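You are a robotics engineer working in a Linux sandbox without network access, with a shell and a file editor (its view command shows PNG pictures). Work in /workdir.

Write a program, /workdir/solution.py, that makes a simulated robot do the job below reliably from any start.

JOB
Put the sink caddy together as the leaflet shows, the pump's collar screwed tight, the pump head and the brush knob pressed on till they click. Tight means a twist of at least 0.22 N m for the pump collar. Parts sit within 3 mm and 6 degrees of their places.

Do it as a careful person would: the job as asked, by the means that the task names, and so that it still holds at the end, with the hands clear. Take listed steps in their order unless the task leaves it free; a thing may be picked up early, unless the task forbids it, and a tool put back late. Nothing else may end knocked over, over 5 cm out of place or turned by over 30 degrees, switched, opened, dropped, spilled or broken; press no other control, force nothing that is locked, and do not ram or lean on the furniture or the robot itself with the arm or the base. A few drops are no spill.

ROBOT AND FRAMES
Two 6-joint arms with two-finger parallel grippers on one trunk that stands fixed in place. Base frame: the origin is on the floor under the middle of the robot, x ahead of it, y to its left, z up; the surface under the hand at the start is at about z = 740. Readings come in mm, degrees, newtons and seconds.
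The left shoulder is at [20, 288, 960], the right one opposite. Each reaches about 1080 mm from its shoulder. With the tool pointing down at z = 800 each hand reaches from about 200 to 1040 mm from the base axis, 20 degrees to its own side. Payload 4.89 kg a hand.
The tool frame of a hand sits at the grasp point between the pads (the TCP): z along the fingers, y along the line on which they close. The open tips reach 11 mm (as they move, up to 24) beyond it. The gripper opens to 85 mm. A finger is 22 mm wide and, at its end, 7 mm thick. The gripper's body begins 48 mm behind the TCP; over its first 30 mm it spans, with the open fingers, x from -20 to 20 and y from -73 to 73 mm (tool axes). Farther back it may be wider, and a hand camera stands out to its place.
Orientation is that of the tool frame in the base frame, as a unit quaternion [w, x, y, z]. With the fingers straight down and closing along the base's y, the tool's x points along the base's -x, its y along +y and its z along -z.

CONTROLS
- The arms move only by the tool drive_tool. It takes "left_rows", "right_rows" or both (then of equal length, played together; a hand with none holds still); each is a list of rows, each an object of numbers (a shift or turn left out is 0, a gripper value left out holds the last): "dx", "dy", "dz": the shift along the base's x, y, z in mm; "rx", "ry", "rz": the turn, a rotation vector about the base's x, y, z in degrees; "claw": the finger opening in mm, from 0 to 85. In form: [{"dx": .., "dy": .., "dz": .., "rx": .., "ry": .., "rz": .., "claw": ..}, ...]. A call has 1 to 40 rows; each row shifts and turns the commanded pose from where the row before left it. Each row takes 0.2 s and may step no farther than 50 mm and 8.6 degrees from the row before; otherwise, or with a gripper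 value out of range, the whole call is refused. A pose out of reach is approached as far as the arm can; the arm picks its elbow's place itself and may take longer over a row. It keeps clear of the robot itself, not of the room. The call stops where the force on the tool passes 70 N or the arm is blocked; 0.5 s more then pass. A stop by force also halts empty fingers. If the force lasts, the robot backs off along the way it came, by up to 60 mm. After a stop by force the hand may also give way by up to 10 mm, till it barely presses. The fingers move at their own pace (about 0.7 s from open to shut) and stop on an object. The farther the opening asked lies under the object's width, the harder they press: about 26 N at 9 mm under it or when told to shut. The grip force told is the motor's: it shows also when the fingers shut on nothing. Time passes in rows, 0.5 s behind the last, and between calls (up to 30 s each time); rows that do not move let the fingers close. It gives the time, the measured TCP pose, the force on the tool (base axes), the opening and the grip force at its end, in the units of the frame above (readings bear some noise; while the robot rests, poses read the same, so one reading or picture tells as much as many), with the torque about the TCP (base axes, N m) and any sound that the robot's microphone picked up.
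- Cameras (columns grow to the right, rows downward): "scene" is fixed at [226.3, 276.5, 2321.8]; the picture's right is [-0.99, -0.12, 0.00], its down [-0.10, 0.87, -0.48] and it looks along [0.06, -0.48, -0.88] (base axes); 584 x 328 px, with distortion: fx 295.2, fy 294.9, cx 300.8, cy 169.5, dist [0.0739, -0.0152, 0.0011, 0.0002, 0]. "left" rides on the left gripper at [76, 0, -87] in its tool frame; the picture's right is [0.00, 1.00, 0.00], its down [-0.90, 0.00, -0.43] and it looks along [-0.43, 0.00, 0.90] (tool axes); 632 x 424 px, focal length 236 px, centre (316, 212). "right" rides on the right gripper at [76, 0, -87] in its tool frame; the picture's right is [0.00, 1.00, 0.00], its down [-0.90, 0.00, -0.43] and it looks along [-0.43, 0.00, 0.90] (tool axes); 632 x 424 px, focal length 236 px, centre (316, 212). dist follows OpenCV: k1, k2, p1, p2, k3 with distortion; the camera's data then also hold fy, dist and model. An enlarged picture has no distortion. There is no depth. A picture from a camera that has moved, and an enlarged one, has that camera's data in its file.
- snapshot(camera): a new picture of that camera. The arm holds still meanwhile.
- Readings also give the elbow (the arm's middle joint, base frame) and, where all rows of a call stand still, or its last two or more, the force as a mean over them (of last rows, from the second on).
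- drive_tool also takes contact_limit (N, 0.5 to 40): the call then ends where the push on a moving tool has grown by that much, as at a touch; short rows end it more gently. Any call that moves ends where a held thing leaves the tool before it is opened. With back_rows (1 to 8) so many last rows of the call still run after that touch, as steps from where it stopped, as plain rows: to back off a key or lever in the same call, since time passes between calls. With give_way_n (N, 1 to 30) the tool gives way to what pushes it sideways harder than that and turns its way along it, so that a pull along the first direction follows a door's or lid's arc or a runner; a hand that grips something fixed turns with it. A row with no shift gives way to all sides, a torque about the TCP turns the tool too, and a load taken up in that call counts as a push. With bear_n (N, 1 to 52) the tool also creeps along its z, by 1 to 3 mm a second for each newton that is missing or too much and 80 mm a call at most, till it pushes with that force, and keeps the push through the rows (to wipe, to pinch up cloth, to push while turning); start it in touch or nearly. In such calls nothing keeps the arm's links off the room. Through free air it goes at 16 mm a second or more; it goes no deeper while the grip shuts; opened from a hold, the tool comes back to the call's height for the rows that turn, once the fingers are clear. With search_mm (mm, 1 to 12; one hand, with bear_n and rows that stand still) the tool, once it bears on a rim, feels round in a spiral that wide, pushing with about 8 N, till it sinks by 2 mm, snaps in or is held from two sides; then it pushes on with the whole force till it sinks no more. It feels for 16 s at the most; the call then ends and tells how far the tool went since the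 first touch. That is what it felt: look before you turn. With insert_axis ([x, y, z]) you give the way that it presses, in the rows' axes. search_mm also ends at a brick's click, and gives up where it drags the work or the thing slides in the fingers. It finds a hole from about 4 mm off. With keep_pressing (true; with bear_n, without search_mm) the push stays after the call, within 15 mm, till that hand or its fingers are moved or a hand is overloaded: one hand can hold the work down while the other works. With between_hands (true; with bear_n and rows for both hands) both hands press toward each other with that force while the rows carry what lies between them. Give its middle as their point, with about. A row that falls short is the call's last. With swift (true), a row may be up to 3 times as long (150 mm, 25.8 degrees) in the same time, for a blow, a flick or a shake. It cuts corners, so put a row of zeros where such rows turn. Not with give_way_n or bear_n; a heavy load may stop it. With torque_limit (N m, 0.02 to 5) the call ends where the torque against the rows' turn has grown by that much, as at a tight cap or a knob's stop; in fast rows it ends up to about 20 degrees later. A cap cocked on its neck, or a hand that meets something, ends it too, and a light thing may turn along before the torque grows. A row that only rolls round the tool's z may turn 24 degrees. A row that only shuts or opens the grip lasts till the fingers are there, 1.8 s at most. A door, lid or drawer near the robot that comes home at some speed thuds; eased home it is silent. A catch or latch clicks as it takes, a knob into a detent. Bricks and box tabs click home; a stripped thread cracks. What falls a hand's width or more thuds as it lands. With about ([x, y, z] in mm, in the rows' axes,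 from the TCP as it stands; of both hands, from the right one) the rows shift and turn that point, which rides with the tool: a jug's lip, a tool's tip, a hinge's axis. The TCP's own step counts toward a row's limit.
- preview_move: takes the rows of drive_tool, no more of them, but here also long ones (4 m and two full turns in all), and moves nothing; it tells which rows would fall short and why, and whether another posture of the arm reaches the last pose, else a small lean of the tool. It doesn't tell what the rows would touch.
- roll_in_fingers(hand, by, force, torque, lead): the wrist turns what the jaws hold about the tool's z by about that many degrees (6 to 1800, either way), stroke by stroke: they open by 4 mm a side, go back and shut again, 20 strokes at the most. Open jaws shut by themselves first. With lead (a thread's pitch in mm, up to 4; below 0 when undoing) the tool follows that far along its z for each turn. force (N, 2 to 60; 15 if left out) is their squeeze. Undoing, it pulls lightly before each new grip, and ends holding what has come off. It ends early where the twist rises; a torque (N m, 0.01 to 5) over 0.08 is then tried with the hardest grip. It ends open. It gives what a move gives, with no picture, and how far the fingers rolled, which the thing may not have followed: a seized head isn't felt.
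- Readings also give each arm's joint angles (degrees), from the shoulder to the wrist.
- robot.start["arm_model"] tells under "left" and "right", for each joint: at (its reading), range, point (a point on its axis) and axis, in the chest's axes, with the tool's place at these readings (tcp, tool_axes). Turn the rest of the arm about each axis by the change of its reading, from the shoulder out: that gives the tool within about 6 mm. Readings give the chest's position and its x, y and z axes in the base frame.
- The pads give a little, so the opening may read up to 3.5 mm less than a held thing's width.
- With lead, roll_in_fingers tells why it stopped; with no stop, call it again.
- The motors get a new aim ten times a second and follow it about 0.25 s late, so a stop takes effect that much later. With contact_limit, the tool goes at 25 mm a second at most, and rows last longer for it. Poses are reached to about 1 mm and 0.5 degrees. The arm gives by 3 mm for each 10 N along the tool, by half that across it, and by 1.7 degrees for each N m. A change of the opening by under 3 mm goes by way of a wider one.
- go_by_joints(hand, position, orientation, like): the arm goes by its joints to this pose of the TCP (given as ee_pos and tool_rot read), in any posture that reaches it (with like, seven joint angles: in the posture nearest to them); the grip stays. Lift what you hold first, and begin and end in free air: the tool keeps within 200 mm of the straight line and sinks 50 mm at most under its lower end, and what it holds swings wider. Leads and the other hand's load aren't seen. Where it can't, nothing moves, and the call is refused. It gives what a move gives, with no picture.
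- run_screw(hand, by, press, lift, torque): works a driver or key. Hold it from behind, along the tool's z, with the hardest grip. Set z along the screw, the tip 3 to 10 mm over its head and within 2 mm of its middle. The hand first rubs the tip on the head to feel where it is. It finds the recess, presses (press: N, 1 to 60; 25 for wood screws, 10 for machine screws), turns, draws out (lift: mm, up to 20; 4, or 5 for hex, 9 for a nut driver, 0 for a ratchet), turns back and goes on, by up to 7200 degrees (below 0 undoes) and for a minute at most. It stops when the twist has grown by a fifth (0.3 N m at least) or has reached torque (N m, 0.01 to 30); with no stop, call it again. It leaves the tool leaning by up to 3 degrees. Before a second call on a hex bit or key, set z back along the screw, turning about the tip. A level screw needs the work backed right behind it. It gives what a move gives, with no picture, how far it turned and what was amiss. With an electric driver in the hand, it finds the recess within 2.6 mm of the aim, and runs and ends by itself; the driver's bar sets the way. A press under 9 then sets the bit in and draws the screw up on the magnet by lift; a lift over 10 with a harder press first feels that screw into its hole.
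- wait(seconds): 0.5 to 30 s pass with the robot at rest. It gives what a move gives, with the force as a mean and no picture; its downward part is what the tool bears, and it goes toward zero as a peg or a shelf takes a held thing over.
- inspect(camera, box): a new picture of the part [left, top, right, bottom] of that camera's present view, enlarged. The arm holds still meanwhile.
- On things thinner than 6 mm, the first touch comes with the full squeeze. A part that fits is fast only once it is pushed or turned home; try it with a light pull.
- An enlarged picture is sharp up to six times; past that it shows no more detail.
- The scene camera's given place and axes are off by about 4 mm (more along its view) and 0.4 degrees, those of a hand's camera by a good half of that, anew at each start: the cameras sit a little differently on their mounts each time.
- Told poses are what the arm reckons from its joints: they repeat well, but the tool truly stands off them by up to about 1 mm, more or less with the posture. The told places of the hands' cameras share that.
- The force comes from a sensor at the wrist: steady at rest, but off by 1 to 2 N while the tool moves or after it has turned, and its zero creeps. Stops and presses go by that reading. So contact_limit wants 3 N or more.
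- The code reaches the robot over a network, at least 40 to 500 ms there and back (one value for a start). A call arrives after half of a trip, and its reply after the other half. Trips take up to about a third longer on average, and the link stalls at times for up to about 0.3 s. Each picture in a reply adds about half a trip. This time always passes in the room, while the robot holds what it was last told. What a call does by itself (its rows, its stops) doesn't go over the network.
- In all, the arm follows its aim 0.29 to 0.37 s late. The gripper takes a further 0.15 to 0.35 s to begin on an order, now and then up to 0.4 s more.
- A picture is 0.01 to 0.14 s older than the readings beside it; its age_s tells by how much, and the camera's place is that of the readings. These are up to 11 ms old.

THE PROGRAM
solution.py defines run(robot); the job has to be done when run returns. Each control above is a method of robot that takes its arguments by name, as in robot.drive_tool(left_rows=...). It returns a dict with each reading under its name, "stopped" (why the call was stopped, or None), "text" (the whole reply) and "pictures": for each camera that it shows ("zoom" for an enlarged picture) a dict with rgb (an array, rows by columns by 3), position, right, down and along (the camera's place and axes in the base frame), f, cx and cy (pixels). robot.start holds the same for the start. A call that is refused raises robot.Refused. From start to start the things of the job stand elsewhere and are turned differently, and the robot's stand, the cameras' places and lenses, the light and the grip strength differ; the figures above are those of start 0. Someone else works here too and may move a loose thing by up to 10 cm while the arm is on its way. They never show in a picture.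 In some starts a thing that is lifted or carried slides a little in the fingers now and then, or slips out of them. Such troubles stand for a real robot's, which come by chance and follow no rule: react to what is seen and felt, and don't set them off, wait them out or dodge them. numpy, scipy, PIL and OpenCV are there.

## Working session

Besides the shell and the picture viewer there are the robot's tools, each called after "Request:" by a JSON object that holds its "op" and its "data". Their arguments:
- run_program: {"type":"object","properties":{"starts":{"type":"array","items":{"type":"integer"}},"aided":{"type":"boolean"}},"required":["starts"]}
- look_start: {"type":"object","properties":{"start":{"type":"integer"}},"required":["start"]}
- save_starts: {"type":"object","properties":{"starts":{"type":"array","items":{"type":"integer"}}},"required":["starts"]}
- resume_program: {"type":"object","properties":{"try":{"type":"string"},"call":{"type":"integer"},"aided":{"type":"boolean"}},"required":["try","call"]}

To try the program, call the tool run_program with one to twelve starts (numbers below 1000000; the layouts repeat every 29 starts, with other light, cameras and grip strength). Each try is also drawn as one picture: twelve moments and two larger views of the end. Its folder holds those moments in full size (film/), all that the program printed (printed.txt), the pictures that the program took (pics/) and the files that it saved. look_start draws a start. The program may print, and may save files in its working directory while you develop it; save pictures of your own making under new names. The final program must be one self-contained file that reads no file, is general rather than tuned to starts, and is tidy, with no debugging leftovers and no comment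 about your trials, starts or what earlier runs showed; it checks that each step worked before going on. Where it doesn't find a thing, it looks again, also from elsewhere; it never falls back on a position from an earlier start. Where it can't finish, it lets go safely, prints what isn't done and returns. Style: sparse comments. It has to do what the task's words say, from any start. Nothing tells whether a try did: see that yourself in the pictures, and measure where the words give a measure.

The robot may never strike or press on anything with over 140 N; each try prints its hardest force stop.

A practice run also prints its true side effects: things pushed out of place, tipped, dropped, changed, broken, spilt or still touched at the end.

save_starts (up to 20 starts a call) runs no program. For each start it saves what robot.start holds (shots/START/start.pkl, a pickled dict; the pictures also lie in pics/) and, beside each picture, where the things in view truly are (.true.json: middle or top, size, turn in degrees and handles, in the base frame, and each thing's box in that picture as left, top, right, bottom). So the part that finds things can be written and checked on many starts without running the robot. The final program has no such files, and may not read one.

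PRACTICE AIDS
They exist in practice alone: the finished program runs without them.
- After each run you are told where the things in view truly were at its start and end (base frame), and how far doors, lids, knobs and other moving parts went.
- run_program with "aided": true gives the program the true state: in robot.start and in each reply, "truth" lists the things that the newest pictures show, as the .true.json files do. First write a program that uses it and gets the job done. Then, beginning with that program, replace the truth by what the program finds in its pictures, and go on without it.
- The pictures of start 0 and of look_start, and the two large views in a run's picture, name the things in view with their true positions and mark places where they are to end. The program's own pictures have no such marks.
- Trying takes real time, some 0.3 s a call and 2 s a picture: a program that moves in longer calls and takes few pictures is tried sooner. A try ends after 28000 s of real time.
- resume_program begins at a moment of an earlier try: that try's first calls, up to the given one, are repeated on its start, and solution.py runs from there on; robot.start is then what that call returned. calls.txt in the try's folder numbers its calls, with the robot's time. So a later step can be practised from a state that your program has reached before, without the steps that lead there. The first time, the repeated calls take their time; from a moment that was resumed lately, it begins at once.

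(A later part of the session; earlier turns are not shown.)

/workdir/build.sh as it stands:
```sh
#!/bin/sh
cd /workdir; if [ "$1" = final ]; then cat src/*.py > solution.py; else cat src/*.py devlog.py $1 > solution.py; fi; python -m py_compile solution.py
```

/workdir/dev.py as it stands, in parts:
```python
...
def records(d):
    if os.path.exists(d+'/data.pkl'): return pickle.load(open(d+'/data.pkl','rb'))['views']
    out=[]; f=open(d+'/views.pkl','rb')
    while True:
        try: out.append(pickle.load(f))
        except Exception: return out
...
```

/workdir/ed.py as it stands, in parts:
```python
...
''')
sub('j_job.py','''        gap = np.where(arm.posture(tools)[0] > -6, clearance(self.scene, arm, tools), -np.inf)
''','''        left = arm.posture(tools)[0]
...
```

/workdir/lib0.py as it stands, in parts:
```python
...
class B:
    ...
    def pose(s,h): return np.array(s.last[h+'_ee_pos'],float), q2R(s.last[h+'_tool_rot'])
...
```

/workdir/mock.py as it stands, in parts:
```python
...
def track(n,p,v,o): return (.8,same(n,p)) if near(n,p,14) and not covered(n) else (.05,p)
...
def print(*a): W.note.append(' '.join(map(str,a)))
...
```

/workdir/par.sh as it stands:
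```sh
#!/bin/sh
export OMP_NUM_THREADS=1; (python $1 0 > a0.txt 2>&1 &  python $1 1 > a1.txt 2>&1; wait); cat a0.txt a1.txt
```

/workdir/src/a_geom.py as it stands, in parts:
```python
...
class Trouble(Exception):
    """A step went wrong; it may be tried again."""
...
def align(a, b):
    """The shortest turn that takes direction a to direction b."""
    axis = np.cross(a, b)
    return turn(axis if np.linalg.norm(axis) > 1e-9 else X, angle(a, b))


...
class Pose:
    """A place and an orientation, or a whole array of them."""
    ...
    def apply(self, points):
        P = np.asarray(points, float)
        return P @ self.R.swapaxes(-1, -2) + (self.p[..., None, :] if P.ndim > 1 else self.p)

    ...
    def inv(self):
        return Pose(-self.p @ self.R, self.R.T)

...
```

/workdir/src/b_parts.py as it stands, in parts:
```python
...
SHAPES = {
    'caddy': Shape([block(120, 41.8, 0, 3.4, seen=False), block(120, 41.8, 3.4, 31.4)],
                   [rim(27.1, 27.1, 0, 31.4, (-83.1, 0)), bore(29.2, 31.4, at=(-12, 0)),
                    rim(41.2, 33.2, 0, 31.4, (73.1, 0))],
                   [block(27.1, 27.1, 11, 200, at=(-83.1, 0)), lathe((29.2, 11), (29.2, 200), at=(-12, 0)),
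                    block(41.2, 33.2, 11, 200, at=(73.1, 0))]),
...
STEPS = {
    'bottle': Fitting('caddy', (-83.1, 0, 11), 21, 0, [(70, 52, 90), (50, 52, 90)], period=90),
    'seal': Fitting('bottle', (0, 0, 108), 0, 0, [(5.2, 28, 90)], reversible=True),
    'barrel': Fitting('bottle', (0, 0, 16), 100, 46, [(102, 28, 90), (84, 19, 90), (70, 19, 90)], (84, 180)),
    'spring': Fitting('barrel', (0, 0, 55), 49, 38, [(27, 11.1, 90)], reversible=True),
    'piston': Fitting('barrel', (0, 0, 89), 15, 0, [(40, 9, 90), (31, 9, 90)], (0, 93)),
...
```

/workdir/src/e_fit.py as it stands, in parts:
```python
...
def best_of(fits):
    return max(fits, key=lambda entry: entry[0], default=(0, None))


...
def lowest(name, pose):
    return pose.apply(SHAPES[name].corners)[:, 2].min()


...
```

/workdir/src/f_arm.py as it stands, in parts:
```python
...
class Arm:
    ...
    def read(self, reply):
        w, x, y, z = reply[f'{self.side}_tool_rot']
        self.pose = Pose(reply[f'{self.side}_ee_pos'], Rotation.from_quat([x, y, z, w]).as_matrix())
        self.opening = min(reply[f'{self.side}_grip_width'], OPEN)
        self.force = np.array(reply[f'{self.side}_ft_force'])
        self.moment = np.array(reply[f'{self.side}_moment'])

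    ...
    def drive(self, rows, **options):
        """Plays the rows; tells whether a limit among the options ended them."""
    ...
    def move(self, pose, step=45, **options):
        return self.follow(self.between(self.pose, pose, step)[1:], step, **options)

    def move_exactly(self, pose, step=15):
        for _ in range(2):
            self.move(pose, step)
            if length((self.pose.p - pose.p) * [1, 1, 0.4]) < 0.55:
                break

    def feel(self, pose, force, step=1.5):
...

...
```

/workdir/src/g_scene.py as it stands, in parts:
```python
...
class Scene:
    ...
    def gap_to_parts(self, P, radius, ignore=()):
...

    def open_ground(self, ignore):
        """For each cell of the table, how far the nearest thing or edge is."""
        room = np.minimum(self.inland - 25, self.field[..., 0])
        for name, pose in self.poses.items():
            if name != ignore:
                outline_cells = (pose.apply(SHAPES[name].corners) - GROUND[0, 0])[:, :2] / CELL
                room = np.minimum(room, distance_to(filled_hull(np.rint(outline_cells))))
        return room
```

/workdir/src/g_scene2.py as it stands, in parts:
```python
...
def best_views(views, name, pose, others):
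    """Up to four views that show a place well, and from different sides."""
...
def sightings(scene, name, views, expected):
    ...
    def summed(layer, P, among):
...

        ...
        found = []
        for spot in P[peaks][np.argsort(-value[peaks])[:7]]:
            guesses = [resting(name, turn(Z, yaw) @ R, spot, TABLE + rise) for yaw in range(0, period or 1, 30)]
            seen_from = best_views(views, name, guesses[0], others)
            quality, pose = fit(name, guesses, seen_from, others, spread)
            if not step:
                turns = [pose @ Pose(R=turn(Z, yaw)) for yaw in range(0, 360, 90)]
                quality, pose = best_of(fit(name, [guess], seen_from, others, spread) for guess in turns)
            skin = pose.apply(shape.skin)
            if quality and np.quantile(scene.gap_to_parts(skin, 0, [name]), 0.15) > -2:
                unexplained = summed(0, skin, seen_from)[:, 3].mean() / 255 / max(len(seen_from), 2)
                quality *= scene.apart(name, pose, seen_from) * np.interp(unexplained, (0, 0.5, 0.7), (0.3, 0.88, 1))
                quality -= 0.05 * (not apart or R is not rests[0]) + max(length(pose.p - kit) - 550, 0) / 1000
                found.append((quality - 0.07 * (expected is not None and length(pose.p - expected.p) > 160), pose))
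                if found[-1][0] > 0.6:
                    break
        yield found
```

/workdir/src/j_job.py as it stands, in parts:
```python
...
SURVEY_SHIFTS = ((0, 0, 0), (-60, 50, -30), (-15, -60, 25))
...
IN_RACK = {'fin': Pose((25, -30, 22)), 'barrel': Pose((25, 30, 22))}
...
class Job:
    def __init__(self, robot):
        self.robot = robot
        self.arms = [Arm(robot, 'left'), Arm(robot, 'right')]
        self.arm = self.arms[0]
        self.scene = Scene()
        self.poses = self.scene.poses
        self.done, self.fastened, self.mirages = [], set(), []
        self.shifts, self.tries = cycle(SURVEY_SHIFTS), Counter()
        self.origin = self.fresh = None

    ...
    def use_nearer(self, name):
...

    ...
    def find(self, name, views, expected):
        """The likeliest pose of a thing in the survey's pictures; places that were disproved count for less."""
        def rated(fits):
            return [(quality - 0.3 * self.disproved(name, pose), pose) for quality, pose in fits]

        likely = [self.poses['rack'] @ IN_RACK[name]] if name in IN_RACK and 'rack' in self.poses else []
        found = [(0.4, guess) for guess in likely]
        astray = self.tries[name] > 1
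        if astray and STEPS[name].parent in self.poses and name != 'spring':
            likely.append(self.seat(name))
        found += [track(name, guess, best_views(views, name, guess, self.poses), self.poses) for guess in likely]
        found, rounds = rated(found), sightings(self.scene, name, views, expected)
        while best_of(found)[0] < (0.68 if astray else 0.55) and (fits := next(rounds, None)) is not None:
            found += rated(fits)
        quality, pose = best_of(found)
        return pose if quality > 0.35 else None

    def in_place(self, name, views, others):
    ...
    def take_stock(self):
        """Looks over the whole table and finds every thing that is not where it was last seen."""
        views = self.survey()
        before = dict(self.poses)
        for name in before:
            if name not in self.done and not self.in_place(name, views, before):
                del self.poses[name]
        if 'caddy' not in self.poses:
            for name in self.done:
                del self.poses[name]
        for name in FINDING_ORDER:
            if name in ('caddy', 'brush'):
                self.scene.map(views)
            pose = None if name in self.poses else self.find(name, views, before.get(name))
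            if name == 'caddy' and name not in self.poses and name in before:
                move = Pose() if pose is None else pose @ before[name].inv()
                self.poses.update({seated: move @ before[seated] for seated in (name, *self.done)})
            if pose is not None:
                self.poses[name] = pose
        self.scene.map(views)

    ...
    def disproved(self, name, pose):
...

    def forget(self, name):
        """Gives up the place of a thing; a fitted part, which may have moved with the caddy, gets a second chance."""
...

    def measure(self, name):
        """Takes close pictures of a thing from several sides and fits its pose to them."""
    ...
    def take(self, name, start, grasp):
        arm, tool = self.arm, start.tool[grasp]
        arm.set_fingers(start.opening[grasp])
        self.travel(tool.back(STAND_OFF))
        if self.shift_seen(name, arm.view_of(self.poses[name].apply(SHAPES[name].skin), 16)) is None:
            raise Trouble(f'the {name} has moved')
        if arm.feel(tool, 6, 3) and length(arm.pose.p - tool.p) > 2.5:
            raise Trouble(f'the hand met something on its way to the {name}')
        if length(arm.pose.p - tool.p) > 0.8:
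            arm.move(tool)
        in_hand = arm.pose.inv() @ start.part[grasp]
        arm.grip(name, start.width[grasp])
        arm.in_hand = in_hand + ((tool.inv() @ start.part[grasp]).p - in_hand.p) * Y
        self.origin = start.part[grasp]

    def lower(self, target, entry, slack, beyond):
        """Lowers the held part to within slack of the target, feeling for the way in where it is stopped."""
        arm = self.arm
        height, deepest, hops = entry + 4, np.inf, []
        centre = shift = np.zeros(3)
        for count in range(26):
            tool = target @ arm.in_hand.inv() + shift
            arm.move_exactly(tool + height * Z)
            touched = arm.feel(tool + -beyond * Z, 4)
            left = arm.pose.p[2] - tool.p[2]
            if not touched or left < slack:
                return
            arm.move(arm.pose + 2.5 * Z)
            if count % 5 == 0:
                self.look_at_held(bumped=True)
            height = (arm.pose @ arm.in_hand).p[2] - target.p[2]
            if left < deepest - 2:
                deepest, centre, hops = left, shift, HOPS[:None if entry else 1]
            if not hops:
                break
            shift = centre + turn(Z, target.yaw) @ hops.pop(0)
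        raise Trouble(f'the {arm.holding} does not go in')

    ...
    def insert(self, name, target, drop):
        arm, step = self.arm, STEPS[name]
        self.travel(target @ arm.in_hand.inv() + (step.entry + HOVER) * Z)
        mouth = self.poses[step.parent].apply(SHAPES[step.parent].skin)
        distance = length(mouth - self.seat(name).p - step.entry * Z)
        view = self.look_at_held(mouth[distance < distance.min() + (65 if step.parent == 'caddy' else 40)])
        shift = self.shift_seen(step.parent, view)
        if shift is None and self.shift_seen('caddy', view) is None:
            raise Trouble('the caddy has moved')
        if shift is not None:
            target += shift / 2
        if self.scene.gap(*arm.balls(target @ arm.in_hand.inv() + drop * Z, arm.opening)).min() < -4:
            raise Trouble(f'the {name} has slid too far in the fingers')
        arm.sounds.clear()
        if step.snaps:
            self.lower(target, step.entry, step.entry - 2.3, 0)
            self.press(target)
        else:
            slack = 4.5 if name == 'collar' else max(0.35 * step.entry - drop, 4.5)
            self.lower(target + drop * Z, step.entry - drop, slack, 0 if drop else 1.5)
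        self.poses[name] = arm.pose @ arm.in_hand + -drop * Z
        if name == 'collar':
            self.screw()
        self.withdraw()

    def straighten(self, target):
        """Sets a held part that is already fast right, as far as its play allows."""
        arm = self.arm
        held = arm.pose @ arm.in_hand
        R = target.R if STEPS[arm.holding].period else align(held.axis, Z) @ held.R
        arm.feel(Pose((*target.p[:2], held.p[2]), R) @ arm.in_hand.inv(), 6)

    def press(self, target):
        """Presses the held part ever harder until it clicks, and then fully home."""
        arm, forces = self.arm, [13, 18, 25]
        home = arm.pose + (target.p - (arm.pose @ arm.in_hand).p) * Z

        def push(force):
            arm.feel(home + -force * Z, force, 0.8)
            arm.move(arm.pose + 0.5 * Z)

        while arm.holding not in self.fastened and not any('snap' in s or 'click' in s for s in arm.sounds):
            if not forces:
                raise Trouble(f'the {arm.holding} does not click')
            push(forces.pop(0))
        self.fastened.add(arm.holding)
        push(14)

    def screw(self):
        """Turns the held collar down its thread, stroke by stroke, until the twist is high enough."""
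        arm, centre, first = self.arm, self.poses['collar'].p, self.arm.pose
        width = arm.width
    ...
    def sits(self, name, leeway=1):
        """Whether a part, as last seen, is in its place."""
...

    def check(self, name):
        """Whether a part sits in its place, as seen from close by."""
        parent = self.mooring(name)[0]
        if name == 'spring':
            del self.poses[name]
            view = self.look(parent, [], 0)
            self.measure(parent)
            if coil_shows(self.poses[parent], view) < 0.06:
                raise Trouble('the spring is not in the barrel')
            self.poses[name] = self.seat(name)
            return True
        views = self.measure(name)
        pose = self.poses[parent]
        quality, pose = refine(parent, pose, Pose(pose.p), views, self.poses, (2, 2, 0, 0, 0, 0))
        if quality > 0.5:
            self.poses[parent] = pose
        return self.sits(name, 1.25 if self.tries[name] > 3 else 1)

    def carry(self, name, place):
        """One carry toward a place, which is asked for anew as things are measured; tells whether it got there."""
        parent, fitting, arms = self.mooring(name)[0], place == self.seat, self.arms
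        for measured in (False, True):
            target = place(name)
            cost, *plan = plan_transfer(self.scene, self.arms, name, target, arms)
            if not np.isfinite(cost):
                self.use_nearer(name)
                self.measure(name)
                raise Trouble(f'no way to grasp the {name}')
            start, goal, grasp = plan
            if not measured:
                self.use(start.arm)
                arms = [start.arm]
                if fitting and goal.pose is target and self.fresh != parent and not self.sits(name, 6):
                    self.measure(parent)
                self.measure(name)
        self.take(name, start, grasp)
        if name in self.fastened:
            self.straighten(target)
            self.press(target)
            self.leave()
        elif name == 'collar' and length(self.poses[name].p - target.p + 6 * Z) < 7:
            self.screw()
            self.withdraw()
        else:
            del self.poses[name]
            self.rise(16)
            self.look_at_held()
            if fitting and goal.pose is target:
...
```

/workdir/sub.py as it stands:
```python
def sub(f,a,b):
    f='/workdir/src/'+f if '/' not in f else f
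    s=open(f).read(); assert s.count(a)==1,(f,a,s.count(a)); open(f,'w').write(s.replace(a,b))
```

```bash
cd /workdir && cat > x2.py <<'E'

def run(robot):
    arm=Arm(robot,'left'); arm.drive([{}]*2); p0=arm.pose
    def rd(tag):
        arm.drive([{}]*4); builtins.print(tag,np.round(arm.pose.p-p0.p,1),'F',arm.force,'M',arm.moment*1000)
    for off in ((0,0),(-1,-1),(0.7,0.7)):
        s=np.array([*off,0.])
        arm.move(arm.pose+(p0.p[2]+3-arm.pose.p[2])*Z,3); arm.move_exactly(p0+s+3*Z); rd('free'); rd('free')
        for dz in (1,2,3,4.5):
            arm.move(p0+s+-dz*Z,1); rd(' dz %.1f'%dz)
            if abs(arm.force[2])>14: break
E
./build.sh x2.py
```

```text
(no output)
```

Request:
{"op": "resume_program", "data": {"try": "035_start223", "call": 121, "aided": true}}

```text
start 223: the program ran to its end; ended at 318 s after 37 calls; force stops 0; side effects: sc barrel is still touched; picture: runs/036_start223/film.png
truly, at the start (base frame, mm): sink caddy middle [680.0, -84.0, 756.0], turned -89.0 degrees; drain grid middle [702.0, -352.0, 756.0], turned -19.0 degrees; sponge fin middle [780.0, 34.0, 799.0], turned -88.0 degrees; brush cup middle [825.0, -231.0, 758.0], turned 103.0 degrees; brush head middle [987.0, -383.0, 769.0], turned -141.0 degrees; soap bottle middle [814.0, -54.0, 794.0], turned 114.0 degrees; neck seal middle [621.0, 154.0, 744.0], turned 79.0 degrees; pump barrel middle [848.0, 37.0, 814.0], turned -88.0 degrees; pump spring middle [820.0, -139.0, 757.0], turned 16.0 degrees; pump piston middle [883.0, 235.0, 765.0], turned -127.0 degrees; brush knob middle [677.0, -438.0, 763.0], turned 140.0 degrees; pump collar middle [715.0, 159.0, 754.0], turned -33.0 degrees; pump head middle [807.0, 266.0, 751.0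], turned 110.0 degrees; cracked seal middle [700.0, 370.0, 745.0], turned -90.0 degrees; new seal middle [700.0, 460.0, 745.0], turned -90.0 degrees; scrap tray middle [860.0, 400.0, 752.0], turned -90.0 degrees
truly, at the end (base frame, mm): sink caddy middle [680.0, -84.0, 756.0], turned -89.0 degrees; drain grid middle [702.0, -352.0, 756.0], turned -19.0 degrees; sponge fin middle [780.0, 34.0, 799.0], turned -88.0 degrees; brush cup middle [825.0, -231.0, 758.0], turned 103.0 degrees; brush head middle [987.0, -383.0, 769.0], turned -141.0 degrees; soap bottle middle [678.0, 0.0, 805.0], turned 91.0 degrees; neck seal middle [678.0, 1.0, 863.0], turned 63.0 degrees; pump barrel middle [677.0, 1.0, 862.0], turned -107.0 degrees; pump spring middle [820.0, -139.0, 757.0], turned 16.0 degrees; pump piston middle [883.0, 235.0, 765.0], turned -127.0 degrees; brush knob middle [677.0, -438.0, 763.0], turned 140.0 degrees; pump collar middle [715.0, 159.0, 754.0], turned -33.0 degrees; pump head middle [807.0, 266.0, 751.0], turned 110.0 degrees; parts rack middle [817.0, 61.0, 770.0], turned -88.0 degrees; cracked seal middle [700.0, 370.0, 745.0], turned -90.0 degrees; leaflet middle [1074.0, -61.0, 873.0], turned -97.0 degrees
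free [0.2 0.  2.8] F [ 0.3  0.6 -0.2] M [-90.  40. -30.]
free [0.2 0.  2.8] F [0.5 0.3 0. ] M [-40.  90. -20.]
 dz 1.0 [ 0.1 -0.2 -0.2] F [-0.6  0.2  0.7] M [ -60. -100.  -10.]
 dz 2.0 [ 0.2 -0.4 -0.8] F [-0.4  0.   3.7] M [-60. -60. -10.]
 dz 3.0 [-0.4  0.3 -4. ] F [0.5 0.5 0. ] M [-60.  70. -20.]
 dz 4.5 [-0.5  0.5 -5.1] F [-0.1  1.1  0.4] M [-130.  -10.  -20.]
free [-0.6 -1.2  3.4] F [ 0.4  0.9 -0.7] M [-120.   30.  -40.]
free [-0.6 -1.2  3.4] F [ 0.1  0.7 -0.5] M [-80. -10. -30.]
 dz 1.0 [-0.9 -1.1 -0.8] F [0.8 0.8 3.2] M [-20. 110. -10.]
 dz 2.0 [-0.9 -1.1 -2.7] F [ 0.7  1.  -0.2] M [-140.   90.  -40.]
 dz 3.0 [-0.9 -1.1 -2.7] F [0.1 0.9 0.2] M [-110.   20.  -40.]
 dz 4.5 [-0.9 -1.1 -5. ] F [0.1 0.4 0.1] M [-60.   0. -10.]
free [0.9 1.1 3. ] F [ 0.1 -0.1 -0.5] M [ 10. -10.  10.]
free [0.9 1.1 3. ] F [ 0.1  0.  -0.3] M [10.  0.  0.]
 dz 1.0 [ 0.8  0.5 -0.5] F [-0.3 -0.2  1.5] M [-30.   0.   0.]
 dz 2.0 [ 0.4  0.3 -0.8] F [-0.1 -0.4  3.5] M [ 10.  90. -10.]
 dz 3.0 [ 1.3  0.8 -4.2] F [ 0.4 -0.6  0.3] M [110.  60.  30.]
 dz 4.5 [ 0.6  1.  -4.6] F [0.6 0.2 0.1] M [-20. 110. -20.]
```

```bash
cd /workdir && python - <<'E'
from sub import sub
sub('j_job.py','arm.feel(tool + -beyond * Z, 4)','arm.feel(tool + -beyond * Z, 8.5 if count and entry else 4)')
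sub('j_job.py','''            self.straighten(target)
            self.press(target)
''','''            self.press(target)
''')
sub('j_job.py','''    def straighten(self, target):
        """Sets a held part that is already fast right, as far as its play allows."""
        arm = self.arm
        held = arm.pose @ arm.in_hand
        R = target.R if STEPS[arm.holding].period else align(held.axis, Z) @ held.R
        arm.feel(Pose((*target.p[:2], held.p[2]), R) @ arm.in_hand.inv(), 6)

    def press(self, target):
        """Presses the held part ever harder until it clicks, and then fully home."""
''','''    def press(self, target):
        """Presses the held part ever harder until it clicks, then fully home, and centres it within its play."""
''')
sub('j_job.py','''        push(14)
''','''        push(14)
        held, seat = arm.pose @ arm.in_hand, self.seat(arm.holding)
        R = seat.R if STEPS[arm.holding].period else align(held.axis, Z) @ held.R
        arm.feel(Pose((*seat.p[:2], held.p[2] + 0.3), R) @ arm.in_hand.inv(), 6)
''')
sub('j_job.py','''        self.shifts, self.tries = cycle(SURVEY_SHIFTS), Counter()''','''        self.shifts, self.tries, self.grips = cycle(SURVEY_SHIFTS), Counter(), Counter()''')
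sub('j_job.py','''        self.origin = start.part[grasp]
''','''        self.origin = start.part[grasp]
        self.grips[name] += self.sits(name, 3)
''')
sub('j_job.py','1.25 if self.tries[name] > 3 else 1','1.25 if self.grips[name] > 1 else 1')
sub('j_job.py','''            return [(quality - 0.3 * self.disproved(name, pose), pose) for quality, pose in fits]''','''            return [(quality - 0.3 * self.disproved(name, pose), pose) for quality, pose in fits
                    if self.scene.has_room(name, pose)]''')
sub('g_scene.py','''    def open_ground(self''','''    def has_room(self, name, pose):
        return np.quantile(self.gap_to_parts(pose.apply(SHAPES[name].skin), 0, [name]), 0.15) > -2

    def open_ground(self''')
sub('g_scene2.py','''            skin = pose.apply(shape.skin)
            if quality and np.quantile(scene.gap_to_parts(skin, 0, [name]), 0.15) > -2:
                unexplained = summed(0, skin, seen_from)''','''            if quality and scene.has_room(name, pose):
                unexplained = summed(0, pose.apply(shape.skin), seen_from)''')
E
sed -i 's/self\.grips/self.regrips/g' src/j_job.py
python - <<'E'
exec(open('dev.py').read())
R=records('runs/035_start230'); sc=Scene(); sc.poses={n:Pose(*p) for n,p in R[-1]['poses'].items()}; A=dict(sc.poses)
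Q=lambda n,p:round(float(np.quantile(sc.gap_to_parts(p.apply(SHAPES[n].skin),0,[n]),.15)),1)
sc.poses={k:A[k] for k in('caddy','rack')}
for n in IN_RACK: print(n,'rack',Q(n,A['rack']@IN_RACK[n]))
for n in STEPS:
    print(n,Q(n,A[n]),Q(n,A[n]+-2*Z),Q(n,A[n]+-8*Z),end=' | '); sc.poses[n]=A[n]
E
```

```text
fin rack 0.9
barrel rack -0.5
bottle 1.0 1.0 -0.2 | seal -0.7 -2.7 -4.4 | barrel -22.7 -22.5 -21.4 | spring -14.6 -16.6 -20.6 | piston -3.6 -2.9 -7.2 | collar 0.9 0.9 -2.1 | head 8.1 8.1 5.2 | cup -0.9 -2.9 -1.3 | brush 2.3 2.3 -1.5 | knob 1.5 -0.5 -6.5 | grid -0.5 -2.5 -2.1 | fin 1.3 0.4 -0.8 | 
```

```bash
cd /workdir && python - <<'E'
from sub import sub
sub('g_scene.py','''    def has_room(self, name, pose):
        return np.quantile(self.gap_to_parts(pose.apply(SHAPES[name].skin), 0, [name]), 0.15) > -2

''','')
sub('g_scene2.py','''            if quality and scene.has_room(name, pose):
                unexplained = summed(0, pose.apply(shape.skin), seen_from)''','''            skin = pose.apply(shape.skin)
            if quality and np.quantile(scene.gap_to_parts(skin, 0, [name]), 0.15) > -2:
                unexplained = summed(0, skin, seen_from)''')
s=open('src/j_job.py').read()
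a=s.index('        def rated(fits):'); b=s.index('        found, rounds = rated(found)')
s=s[:a]+'''        def rated(fits):
            return [(quality - 0.3 * self.disproved(name, pose), pose) for quality, pose in fits]

        def near(guess):
            quality, pose = track(name, guess, best_views(views, name, guess, self.poses), self.poses)
            return quality * (lowest(name, pose) > guess.p[2] - 4), pose

        found, astray = [], self.tries[name] > 1
        if name in IN_RACK and 'rack' in self.poses:
            usual = self.poses['rack'] @ IN_RACK[name]
            found += [(0.4, usual), near(usual)]
        if astray and STEPS[name].parent in self.poses and name != 'spring':
            found.append(near(self.seat(name)))
'''+s[b:]
open('src/j_job.py','w').write(s)
sub('j_job.py','''            if not np.isfinite(cost):
                self.use_nearer(name)
                self.measure(name)
                raise Trouble(f'no way to grasp the {name}')
''','''            if not np.isfinite(cost) and self.fresh != name:
                self.use_nearer(name)
                self.measure(name)
                return self.carry(name, place)
            if not np.isfinite(cost):
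                self.forget(name)
                raise Trouble(f'no way to grasp the {name}')
''')
E
sed -n '/def carry/,/def in_the_way/p' src/j_job.py
```

```text
    def carry(self, name, place):
        """One carry toward a place, which is asked for anew as things are measured; tells whether it got there."""
        parent, fitting, arms = self.mooring(name)[0], place == self.seat, self.arms
        for measured in (False, True):
            target = place(name)
            cost, *plan = plan_transfer(self.scene, self.arms, name, target, arms)
            if not np.isfinite(cost) and self.fresh != name:
                self.use_nearer(name)
                self.measure(name)
                return self.carry(name, place)
            if not np.isfinite(cost):
                self.forget(name)
                raise Trouble(f'no way to grasp the {name}')
            start, goal, grasp = plan
            if not measured:
                self.use(start.arm)
                arms = [start.arm]
                if fitting and goal.pose is target and self.fresh != parent and not self.sits(name, 6):
                    self.measure(parent)
                self.measure(name)
        self.take(name, start, grasp)
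        if name in self.fastened:
            self.press(target)
            self.leave()
        elif name == 'collar' and length(self.poses[name].p - target.p + 6 * Z) < 7:
            self.screw()
            self.withdraw()
        else:
            del self.poses[name]
            self.rise(16)
            self.look_at_held()
            if fitting and goal.pose is target:
                self.insert(name, goal.part[grasp], goal.drop[grasp])
            else:
                self.set_down(goal.part[grasp])
        return goal.pose is target

    def in_the_way(self, name):
```

```bash
cd /workdir && python - <<'E'
from sub import sub
sub('j_job.py','''pose) for quality, pose in fits]
''','''pose) for quality, pose in fits if quality > 0.35]
''')
sub('j_job.py','''        if astray and STEPS[name].parent in self.poses and name != 'spring':
            found.append(near(self.seat(name)))
''','''        if astray and STEPS[name].parent in self.poses:
            found += [(0.36, self.seat(name))] + ([] if name == 'spring' else [near(self.seat(name))])
''')
sub('j_job.py','''        quality, pose = best_of(found)
        return pose if quality > 0.35 else None
''','''        return best_of(found)[1]
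''')
sub('j_job.py','''        if 'caddy' not in self.poses:
            raise Trouble('the caddy is not in sight')
        if name not in self.poses:
            self.poses[name] = self.seat(name)
''','''        for needed in ('caddy', name):
            if needed not in self.poses:
                raise Trouble(f'the {needed} is not in sight')
''')
E
./build.sh; time N=4 K=1.5 SEEDS="10 18" timeout 570 ./par.sh mock.py
```

```text
10 174 941 107s 10 (np.float64(-15.4), ['recover', 'leave', 'withdraw', 'move'], 752) 
12 176 690 123s 5 (np.float64(-15.4), ['recover', 'leave', 'withdraw', 'move'], 316) 
14 178 607 65s 4  
16 187 871 81s 14 (np.float64(-15.3), ['recover', 'leave', 'withdraw', 'move'], 502) 
11 175 688 108s 7  
13 177 1140 201s 15 (np.float64(-5.0), ['recover', 'leave', 'withdraw', 'move'], 561) 
15 185 838 88s 8  
17 190 874 110s 11  
real	8m31.232s
user	14m37.497s
sys	0m4.714s
```

Request:
{"op": "run_program", "data": {"starts": [228,231,232,233,235,237,239,240,243,254], "aided": true}}

```text
start 228: the program ran to its end; ended at 1114 s after 470 calls; force stops 0; side effects: none; picture: runs/037_start228/film.png
truly, at the start (base frame, mm): sink caddy middle [760.0, -70.0, 756.0], turned -93.0 degrees; drain grid middle [634.0, -53.0, 756.0], turned 176.0 degrees; sponge fin middle [742.0, 171.0, 799.0], turned -106.0 degrees; brush cup middle [913.0, -308.0, 758.0], turned -112.0 degrees; brush head middle [856.0, -40.0, 769.0], turned 152.0 degrees; soap bottle middle [658.0, 315.0, 794.0], turned -112.0 degrees; neck seal middle [894.0, 44.0, 744.0], turned 119.0 degrees; pump barrel middle [792.0, 197.0, 772.0], turned 179.0 degrees; pump piston middle [675.0, 61.0, 765.0], turned 81.0 degrees; brush knob middle [909.0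, -195.0, 763.0], turned -67.0 degrees; pump collar middle [822.0, 296.0, 754.0], turned 58.0 degrees; pump head middle [648.0, 179.0, 751.0], turned 78.0 degrees; parts rack middle [785.0, 185.0, 770.0], turned -106.0 degrees; cracked seal middle [700.0, 470.0, 745.0], turned -90.0 degrees
truly, at the end (base frame, mm): sink caddy middle [760.0, -70.0, 756.0], turned -93.0 degrees; drain grid middle [756.0, -144.0, 767.0], turned 87.0 degrees; sponge fin middle [756.0, -144.0, 791.0], turned -93.0 degrees; brush cup middle [761.0, -58.0, 769.0], turned -51.0 degrees; brush head middle [760.0, -59.0, 784.0], turned -177.0 degrees; soap bottle middle [764.0, 13.0, 805.0], turned -94.0 degrees; neck seal middle [764.0, 13.0, 863.0], turned 128.0 degrees; pump barrel middle [764.0, 13.0, 819.0], turned 96.0 degrees; pump piston middle [763.0, 13.0, 881.0], turned 73.0 degrees; brush knob middle [760.0, -59.0, 824.0], turned -6.0 degrees; pump collar middle [764.0, 13.0, 859.0], turned 15.0 degrees; pump head middle [749.0, 14.0, 906.0], turned -91.0 degrees; cracked seal middle [700.0, 470.0, 745.0], turned -90.0 degrees

start 231: the program ran to its end; ended at 1254 s after 459 calls; force stops 0; side effects: none; picture: runs/037_start231/film.png
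truly, at the start (base frame, mm): sink caddy middle [710.0, 72.0, 756.0], turned -130.0 degrees; drain grid middle [535.0, -73.0, 756.0], turned 5.0 degrees; sponge fin middle [873.0, 214.0, 799.0], turned -144.0 degrees; brush cup middle [629.0, -189.0, 758.0], turned -131.0 degrees; brush head middle [762.0, -63.0, 769.0], turned 0.0 degrees; soap bottle middle [1010.0, 275.0, 794.0], turned -93.0 degrees; neck seal middle [590.0, 77.0, 744.0], turned -9.0 degrees; pump barrel middle [914.0, 160.0, 814.0], turned -144.0 degrees; pump piston middle [933.0, 24.0, 765.0], turned -8.0 degrees; brush knob middle [824.0, -14.0, 763.0], turned -157.0 degrees; pump collar middle [902.0, 405.0, 754.0], turned -122.0 degrees; pump head middle [815.0, 271.0, 751.0], turned -103.0 degrees; parts rack middle [916.0, 199.0, 770.0], turned -144.0 degrees
truly, at the end (base frame, mm): sink caddy middle [710.0, 72.0, 756.0], turned -130.0 degrees; drain grid middle [663.0, 17.0, 767.0], turned 50.0 degrees; sponge fin middle [663.0, 17.0, 791.0], turned -130.0 degrees; brush cup middle [718.0, 82.0, 769.0], turned -116.0 degrees; brush head middle [716.0, 81.0, 784.0], turned 2.0 degrees; soap bottle middle [763.0, 136.0, 805.0], turned -131.0 degrees; neck seal middle [763.0, 136.0, 863.0], turned -12.0 degrees; pump barrel middle [764.0, 136.0, 819.0], turned -148.0 degrees; pump piston middle [763.0, 136.0, 881.0], turned -3.0 degrees; brush knob middle [716.0, 81.0, 824.0], turned -157.0 degrees; pump collar middle [763.0, 136.0, 859.0], turned -105.0 degrees; pump head middle [753.0, 145.0, 907.0], turned -130.0 degrees

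start 232: the program ran to its end; ended at 1306 s after 516 calls; force stops 0; side effects: none; picture: runs/037_start232/film.png
truly, at the start (base frame, mm): sink caddy middle [678.0, -229.0, 756.0], turned -104.0 degrees; drain grid middle [834.0, -409.0, 756.0], turned -70.0 degrees; sponge fin middle [817.0, 21.0, 799.0], turned -81.0 degrees; brush cup middle [875.0, -81.0, 758.0], turned -35.0 degrees; brush head middle [667.0, -421.0, 769.0], turned 61.0 degrees; soap bottle middle [655.0, -28.0, 794.0], turned 28.0 degrees; neck seal middle [953.0, 32.0, 744.0], turned -110.0 degrees; pump barrel middle [884.0, 32.0, 814.0], turned -81.0 degrees; pump spring middle [640.0, 125.0, 757.0], turned -82.0 degrees; pump piston middle [877.0, 175.0, 765.0], turned -44.0 degrees; brush knob middle [923.0, -238.0, 763.0], turned 117.0 degrees; pump collar middle [693.0, 105.0, 754.0], turned -39.0 degrees; pump head middle [784.0, -232.0, 751.0], turned 176.0 degrees; cracked seal middle [700.0, 370.0, 745.0], turned -90.0 degrees; parts rack middle [850.0, 52.0, 770.0], turned -81.0 degrees; new seal middle [700.0, 460.0, 745.0], turned -90.0 degrees
truly, at the end (base frame, mm): sink caddy middle [678.0, -229.0, 756.0], turned -104.0 degrees; drain grid middle [660.0, -300.0, 767.0], turned -103.0 degrees; sponge fin middle [660.0, -300.0, 791.0], turned -103.0 degrees; brush cup middle [681.0, -216.0, 769.0], turned -6.0 degrees; brush head middle [679.0, -217.0, 784.0], turned 92.0 degrees; soap bottle middle [698.0, -148.0, 805.0], turned -15.0 degrees; neck seal middle [698.0, -148.0, 863.0], turned -135.0 degrees; pump barrel middle [698.0, -148.0, 819.0], turned -114.0 degrees; pump spring middle [698.0, -149.0, 839.0], turned -125.0 degrees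; pump piston middle [697.0, -148.0, 881.0], turned -67.0 degrees; brush knob middle [679.0, -217.0, 824.0], turned 162.0 degrees; pump collar middle [698.0, -148.0, 859.0], turned -65.0 degrees; pump head middle [683.0, -145.0, 906.0], turned -104.0 degrees; new seal middle [700.0, 460.0, 745.0], turned -90.0 degrees; cracked seal middle [700.0, 370.0, 745.0], turned -90.0 degrees

start 233: the program ran to its end; ended at 1025 s after 466 calls; force stops 0; side effects: none; picture: runs/037_start233/film.png
truly, at the start (base frame, mm): sink caddy middle [763.0, -46.0, 756.0], turned -91.0 degrees; drain grid middle [822.0, -281.0, 756.0], turned -56.0 degrees; sponge fin middle [893.0, 118.0, 799.0], turned -84.0 degrees; brush cup middle [692.0, -244.0, 758.0], turned -110.0 degrees; brush head middle [661.0, 7.0, 769.0], turned -82.0 degrees; soap bottle middle [875.0, 31.0, 794.0], turned 158.0 degrees; neck seal middle [902.0, 276.0, 744.0], turned 42.0 degrees; pump barrel middle [960.0, 125.0, 814.0], turned -84.0 degrees; pump spring middle [765.0, 132.0, 757.0], turned -141.0 degrees; brush knob middle [911.0, -159.0, 763.0], turned -58.0 degrees; pump collar middle [845.0, 325.0, 754.0], turned -84.0 degrees; pump head middle [771.0, 238.0, 751.0], turned -2.0 degrees; cracked seal middle [700.0, 470.0, 745.0], turned -90.0 degrees; new seal middle [700.0, 560.0, 745.0], turned -90.0 degrees; scrap tray middle [860.0, 500.0, 752.0], turned -90.0 degrees
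truly, at the end (base frame, mm): sink caddy middle [763.0, -46.0, 756.0], turned -91.0 degrees; drain grid middle [761.0, -119.0, 767.0], turned -91.0 degrees; sponge fin middle [760.0, -120.0, 791.0], turned -91.0 degrees; brush cup middle [764.0, -34.0, 769.0], turned -49.0 degrees; brush head middle [763.0, -35.0, 784.0], turned -34.0 degrees; soap bottle middle [765.0, 37.0, 805.0], turned 177.0 degrees; neck seal middle [765.0, 37.0, 863.0], turned 17.0 degrees; pump barrel middle [765.0, 37.0, 819.0], turned -102.0 degrees; pump spring middle [764.0, 38.0, 839.0], turned -138.0 degrees; pump piston middle [765.0, 37.0, 881.0], turned 122.0 degrees; brush knob middle [763.0, -35.0, 824.0], turned -13.0 degrees; pump collar middle [765.0, 37.0, 859.0], turned -97.0 degrees; pump head middle [751.0, 38.0, 906.0], turned -91.0 degrees; cracked seal middle [700.0, 470.0, 745.0], turned -90.0 degrees

start 235: the program ran to its end; ended at 1110 s after 482 calls; force stops 0; side effects: none; picture: runs/037_start235/film.png
truly, at the start (base frame, mm): sink caddy middle [742.0, -136.0, 756.0], turned -86.0 degrees; drain grid middle [690.0, -323.0, 756.0], turned 108.0 degrees; sponge fin middle [871.0, 43.0, 799.0], turned -93.0 degrees; brush cup middle [912.0, -229.0, 758.0], turned 149.0 degrees; brush head middle [928.0, -312.0, 769.0], turned -70.0 degrees; soap bottle middle [939.0, -91.0, 794.0], turned -57.0 degrees; neck seal middle [632.0, -40.0, 744.0], turned 3.0 degrees; pump barrel middle [949.0, 105.0, 772.0], turned 52.0 degrees; pump spring middle [791.0, 163.0, 757.0], turned 11.0 degrees; pump piston middle [820.0, 118.0, 765.0], turned -26.0 degrees; brush knob middle [920.0, -394.0, 763.0], turned -1.0 degrees; pump collar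 middle [672.0, 199.0, 754.0], turned 61.0 degrees; pump head middle [771.0, 259.0, 751.0], turned 0.0 degrees; cracked seal middle [700.0, 370.0, 745.0], turned -90.0 degrees; new seal middle [700.0, 460.0, 745.0], turned -90.0 degrees
truly, at the end (base frame, mm): sink caddy middle [742.0, -135.0, 756.0], turned -86.0 degrees; drain grid middle [747.0, -208.0, 767.0], turned 94.0 degrees; sponge fin middle [746.0, -208.0, 791.0], turned -86.0 degrees; brush cup middle [742.0, -124.0, 769.0], turned -134.0 degrees; brush head middle [740.0, -125.0, 784.0], turned -11.0 degrees; soap bottle middle [735.0, -53.0, 805.0], turned -87.0 degrees; neck seal middle [735.0, -53.0, 863.0], turned -2.0 degrees; pump barrel middle [735.0, -52.0, 819.0], turned 33.0 degrees; pump spring middle [735.0, -52.0, 839.0], turned -31.0 degrees; pump piston middle [735.0, -53.0, 881.0], turned -49.0 degrees; brush knob middle [740.0, -125.0, 824.0], turned 59.0 degrees; pump collar middle [735.0, -53.0, 859.0], turned 3.0 degrees; pump head middle [722.0, -54.0, 906.0], turned -85.0 degrees; new seal middle [700.0, 460.0, 745.0], turned -90.0 degrees; cracked seal middle [700.0, 370.0, 745.0], turned -90.0 degrees

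start 237: the program ran to its end; ended at 1084 s after 444 calls; force stops 0; side effects: none; picture: runs/037_start237/film.png
truly, at the start (base frame, mm): sink caddy middle [828.0, -124.0, 756.0], turned -26.0 degrees; drain grid middle [634.0, -312.0, 756.0], turned -70.0 degrees; sponge fin middle [743.0, 101.0, 799.0], turned -126.0 degrees; brush cup middle [901.0, -290.0, 758.0], turned 85.0 degrees; brush head middle [648.0, -175.0, 769.0], turned -91.0 degrees; soap bottle middle [636.0, 277.0, 794.0], turned 92.0 degrees; neck seal middle [715.0, 277.0, 744.0], turned 121.0 degrees; pump barrel middle [799.0, 61.0, 814.0], turned -126.0 degrees; pump spring middle [705.0, 216.0, 757.0], turned -70.0 degrees; pump piston middle [737.0, 218.0, 765.0], turned 121.0 degrees; brush knob middle [755.0, -256.0, 763.0], turned -57.0 degrees; pump collar middle [733.0, 401.0, 754.0], turned -30.0 degrees; pump head middle [662.0, 4.0, 751.0], turned 98.0 degrees; cracked seal middle [700.0, 470.0, 745.0], turned -90.0 degrees; new seal middle [700.0, 560.0, 745.0], turned -90.0 degrees; scrap tray middle [860.0, 500.0, 752.0], turned -90.0 degrees
truly, at the end (base frame, mm): sink caddy middle [828.0, -124.0, 756.0], turned -26.0 degrees; drain grid middle [894.0, -156.0, 767.0], turned -26.0 degrees; sponge fin middle [894.0, -156.0, 791.0], turned -26.0 degrees; brush cup middle [818.0, -118.0, 769.0], turned 23.0 degrees; brush head middle [817.0, -118.0, 784.0], turned -163.0 degrees; soap bottle middle [753.0, -88.0, 805.0], turned 62.0 degrees; neck seal middle [753.0, -88.0, 863.0], turned 104.0 degrees; pump barrel middle [754.0, -88.0, 819.0], turned -145.0 degrees; pump spring middle [753.0, -89.0, 839.0], turned -131.0 degrees;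 pump piston middle [753.0, -89.0, 881.0], turned 81.0 degrees; brush knob middle [817.0, -118.0, 824.0], turned -118.0 degrees; pump collar middle [753.0, -88.0, 859.0], turned -118.0 degrees; pump head middle [747.0, -101.0, 906.0], turned -25.0 degrees; cracked seal middle [700.0, 470.0, 745.0], turned -90.0 degrees

start 239: the program ran to its end; ended at 1267 s after 507 calls; force stops 0; side effects: none; picture: runs/037_start239/film.png
truly, at the start (base frame, mm): sink caddy middle [746.0, -19.0, 756.0], turned 3.0 degrees; drain grid middle [828.0, -170.0, 756.0], turned -25.0 degrees; sponge fin middle [821.0, 245.0, 799.0], turned -90.0 degrees; brush cup middle [878.0, 152.0, 758.0], turned 111.0 degrees; brush head middle [923.0, -106.0, 769.0], turned 161.0 degrees; soap bottle middle [813.0, 395.0, 794.0], turned -106.0 degrees; neck seal middle [687.0, 310.0, 744.0], turned -6.0 degrees; pump barrel middle [848.0, 283.0, 772.0], turned 77.0 degrees; pump spring middle [736.0, 262.0, 757.0], turned 88.0 degrees; pump piston middle [664.0, 218.0, 765.0], turned 0.0 degrees; brush knob middle [704.0, 165.0, 763.0], turned -179.0 degrees; pump collar middle [622.0, 352.0, 754.0], turned -18.0 degrees; pump head middle [916.0, -28.0, 751.0], turned 167.0 degrees; cracked seal middle [700.0, 570.0, 745.0], turned -90.0 degrees; new seal middle [700.0, 660.0, 745.0], turned -90.0 degrees; parts rack middle [860.0, 270.0, 770.0], turned -90.0 degrees
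truly, at the end (base frame, mm): sink caddy middle [746.0, -19.0, 756.0], turned 3.0 degrees; drain grid middle [820.0, -16.0, 767.0], turned 3.0 degrees; sponge fin middle [820.0, -16.0, 791.0], turned -177.0 degrees; brush cup middle [735.0, -20.0, 769.0], turned -10.0 degrees; brush head middle [734.0, -18.0, 784.0], turned -94.0 degrees; soap bottle middle [663.0, -23.0, 805.0], turned -88.0 degrees; neck seal middle [663.0, -23.0, 863.0], turned -41.0 degrees; pump barrel middle [663.0, -23.0, 819.0], turned 93.0 degrees; pump spring middle [662.0, -23.0, 839.0], turned 50.0 degrees; pump piston middle [663.0, -24.0, 881.0], turned -35.0 degrees; brush knob middle [734.0, -18.0, 824.0], turned 166.0 degrees; pump collar middle [663.0, -23.0, 859.0], turned -105.0 degrees; pump head middle [664.0, -38.0, 906.0], turned 3.0 degrees

start 240: the program ran to its end; ended at 1264 s after 528 calls; force stops 0; side effects: none; picture: runs/037_start240/film.png
truly, at the start (base frame, mm): sink caddy middle [817.0, -85.0, 756.0], turned -10.0 degrees; drain grid middle [723.0, -365.0, 756.0], turned -33.0 degrees; sponge fin middle [805.0, 143.0, 799.0], turned -92.0 degrees; brush cup middle [629.0, -128.0, 758.0], turned -87.0 degrees; brush head middle [746.0, -250.0, 769.0], turned 156.0 degrees; soap bottle middle [750.0, 325.0, 794.0], turned -127.0 degrees; neck seal middle [832.0, 61.0, 744.0], turned 109.0 degrees; pump barrel middle [867.0, 187.0, 772.0], turned 150.0 degrees; pump spring middle [631.0, 27.0, 757.0], turned -83.0 degrees; pump piston middle [910.0, 77.0, 765.0], turned -11.0 degrees; brush knob middle [680.0, 31.0, 763.0], turned 73.0 degrees; pump collar middle [629.0, 128.0, 754.0], turned -37.0 degrees; pump head middle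 [664.0, -255.0, 751.0], turned -104.0 degrees; parts rack middle [844.0, 166.0, 770.0], turned -92.0 degrees; cracked seal middle [700.0, 420.0, 745.0], turned -90.0 degrees
truly, at the end (base frame, mm): sink caddy middle [817.0, -85.0, 756.0], turned -10.0 degrees; drain grid middle [889.0, -98.0, 767.0], turned -10.0 degrees; sponge fin middle [890.0, -97.0, 791.0], turned -9.0 degrees; brush cup middle [806.0, -83.0, 769.0], turned -146.0 degrees; brush head middle [805.0, -83.0, 784.0], turned 111.0 degrees; soap bottle middle [735.0, -71.0, 805.0], turned -101.0 degrees; neck seal middle [735.0, -71.0, 863.0], turned 106.0 degrees; pump barrel middle [735.0, -71.0, 819.0], turned 18.0 degrees; pump spring middle [734.0, -72.0, 839.0], turned -69.0 degrees; pump piston middle [735.0, -72.0, 881.0], turned -29.0 degrees; brush knob middle [805.0, -83.0, 824.0], turned -2.0 degrees; pump collar middle [735.0, -71.0, 859.0], turned -63.0 degrees; pump head middle [733.0, -85.0, 906.0], turned -10.0 degrees; cracked seal middle [700.0, 420.0, 745.0], turned -90.0 degrees; new seal middle [700.0, 510.0, 745.0], turned -90.0 degrees

start 243: the program ran to its end; ended at 1423 s after 707 calls; force stops 0; side effects: none; picture: runs/037_start243/film.png
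truly, at the start (base frame, mm): sink caddy middle [813.0, -79.0, 756.0], turned -102.0 degrees; drain grid middle [642.0, -184.0, 756.0], turned 85.0 degrees; sponge fin middle [857.0, 94.0, 799.0], turned -90.0 degrees; brush cup middle [797.0, -265.0, 758.0], turned -23.0 degrees; brush head middle [967.0, -177.0, 769.0], turned 174.0 degrees; soap bottle middle [954.0, -67.0, 794.0], turned -30.0 degrees; neck seal middle [676.0, 128.0, 744.0], turned -3.0 degrees; pump barrel middle [925.0, 94.0, 814.0], turned -90.0 degrees; pump spring middle [815.0, 187.0, 757.0], turned -118.0 degrees; pump piston middle [637.0, 122.0, 746.0], turned 99.0 degrees; brush knob middle [660.0, -28.0, 763.0], turned -138.0 degrees; pump collar middle [631.0, 187.0, 754.0], turned -130.0 degrees; pump head middle [703.0, 78.0, 751.0], turned -90.0 degrees; cracked seal middle [700.0, 420.0, 745.0], turned -90.0 degrees; parts rack middle [895.0, 119.0, 770.0], turned -90.0 degrees; new seal middle [700.0, 510.0, 745.0], turned -90.0 degrees
truly, at the end (base frame, mm): sink caddy middle [813.0, -79.0, 756.0], turned -102.0 degrees; drain grid middle [798.0, -150.0, 767.0], turned 78.0 degrees; sponge fin middle [796.0, -150.0, 791.0], turned -102.0 degrees; brush cup middle [814.0, -66.0, 769.0], turned 22.0 degrees; brush head middle [813.0, -67.0, 784.0], turned -176.0 degrees; soap bottle middle [830.0, 2.0, 805.0], turned -104.0 degrees; neck seal middle [830.0, 3.0, 863.0], turned -51.0 degrees; pump barrel middle [830.0, 2.0, 819.0], turned -98.0 degrees; pump spring middle [829.0, 3.0, 839.0], turned -134.0 degrees; pump piston middle [830.0, 2.0, 881.0], turned 128.0 degrees; brush knob middle [813.0, -67.0, 824.0], turned -108.0 degrees; pump collar middle [830.0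, 2.0, 859.0], turned -127.0 degrees; pump head middle [817.0, 5.0, 906.0], turned -101.0 degrees; cracked seal middle [700.0, 420.0, 745.0], turned -90.0 degrees; new seal middle [700.0, 510.0, 745.0], turned -90.0 degrees

start 254: the program ran to its end; ended at 1424 s after 583 calls; force stops 0; side effects: none; picture: runs/037_start254/film.png
truly, at the start (base frame, mm): sink caddy middle [743.0, 67.0, 756.0], turned -141.0 degrees; drain grid middle [537.0, 27.0, 756.0], turned 120.0 degrees; sponge fin middle [931.0, 164.0, 799.0], turned -138.0 degrees; brush cup middle [708.0, -226.0, 758.0], turned 145.0 degrees; brush head middle [640.0, -93.0, 769.0], turned -139.0 degrees; soap bottle middle [943.0, 372.0, 794.0], turned -7.0 degrees; neck seal middle [853.0, -40.0, 744.0], turned -4.0 degrees; pump barrel middle [977.0, 113.0, 814.0], turned -138.0 degrees; pump spring middle [966.0, 314.0, 757.0], turned -134.0 degrees; pump piston middle [712.0, 261.0, 765.0], turned 94.0 degrees; brush knob middle [604.0, 152.0, 763.0], turned 114.0 degrees; pump collar middle [715.0, 174.0, 754.0], turned 132.0 degrees; pump head middle [931.0, 8.0, 751.0], turned -1.0 degrees
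truly, at the end (base frame, mm): sink caddy middle [743.0, 67.0, 756.0], turned -141.0 degrees; drain grid middle [687.0, 21.0, 767.0], turned 39.0 degrees; sponge fin middle [686.0, 22.0, 791.0], turned -141.0 degrees; brush cup middle [752.0, 74.0, 769.0], turned 176.0 degrees; brush head middle [751.0, 75.0, 784.0], turned 171.0 degrees; soap bottle middle [807.0, 119.0, 805.0], turned -53.0 degrees; pump barrel middle [808.0, 119.0, 819.0], turned -145.0 degrees; pump spring middle [807.0, 118.0, 839.0], turned -157.0 degrees; pump piston middle [807.0, 119.0, 881.0], turned 74.0 degrees; brush knob middle [751.0, 75.0, 824.0], turned 132.0 degrees; pump collar middle [807.0, 119.0, 859.0], turned 105.0 degrees; pump head middle [799.0, 129.0, 906.0], turned -141.0 degrees
```

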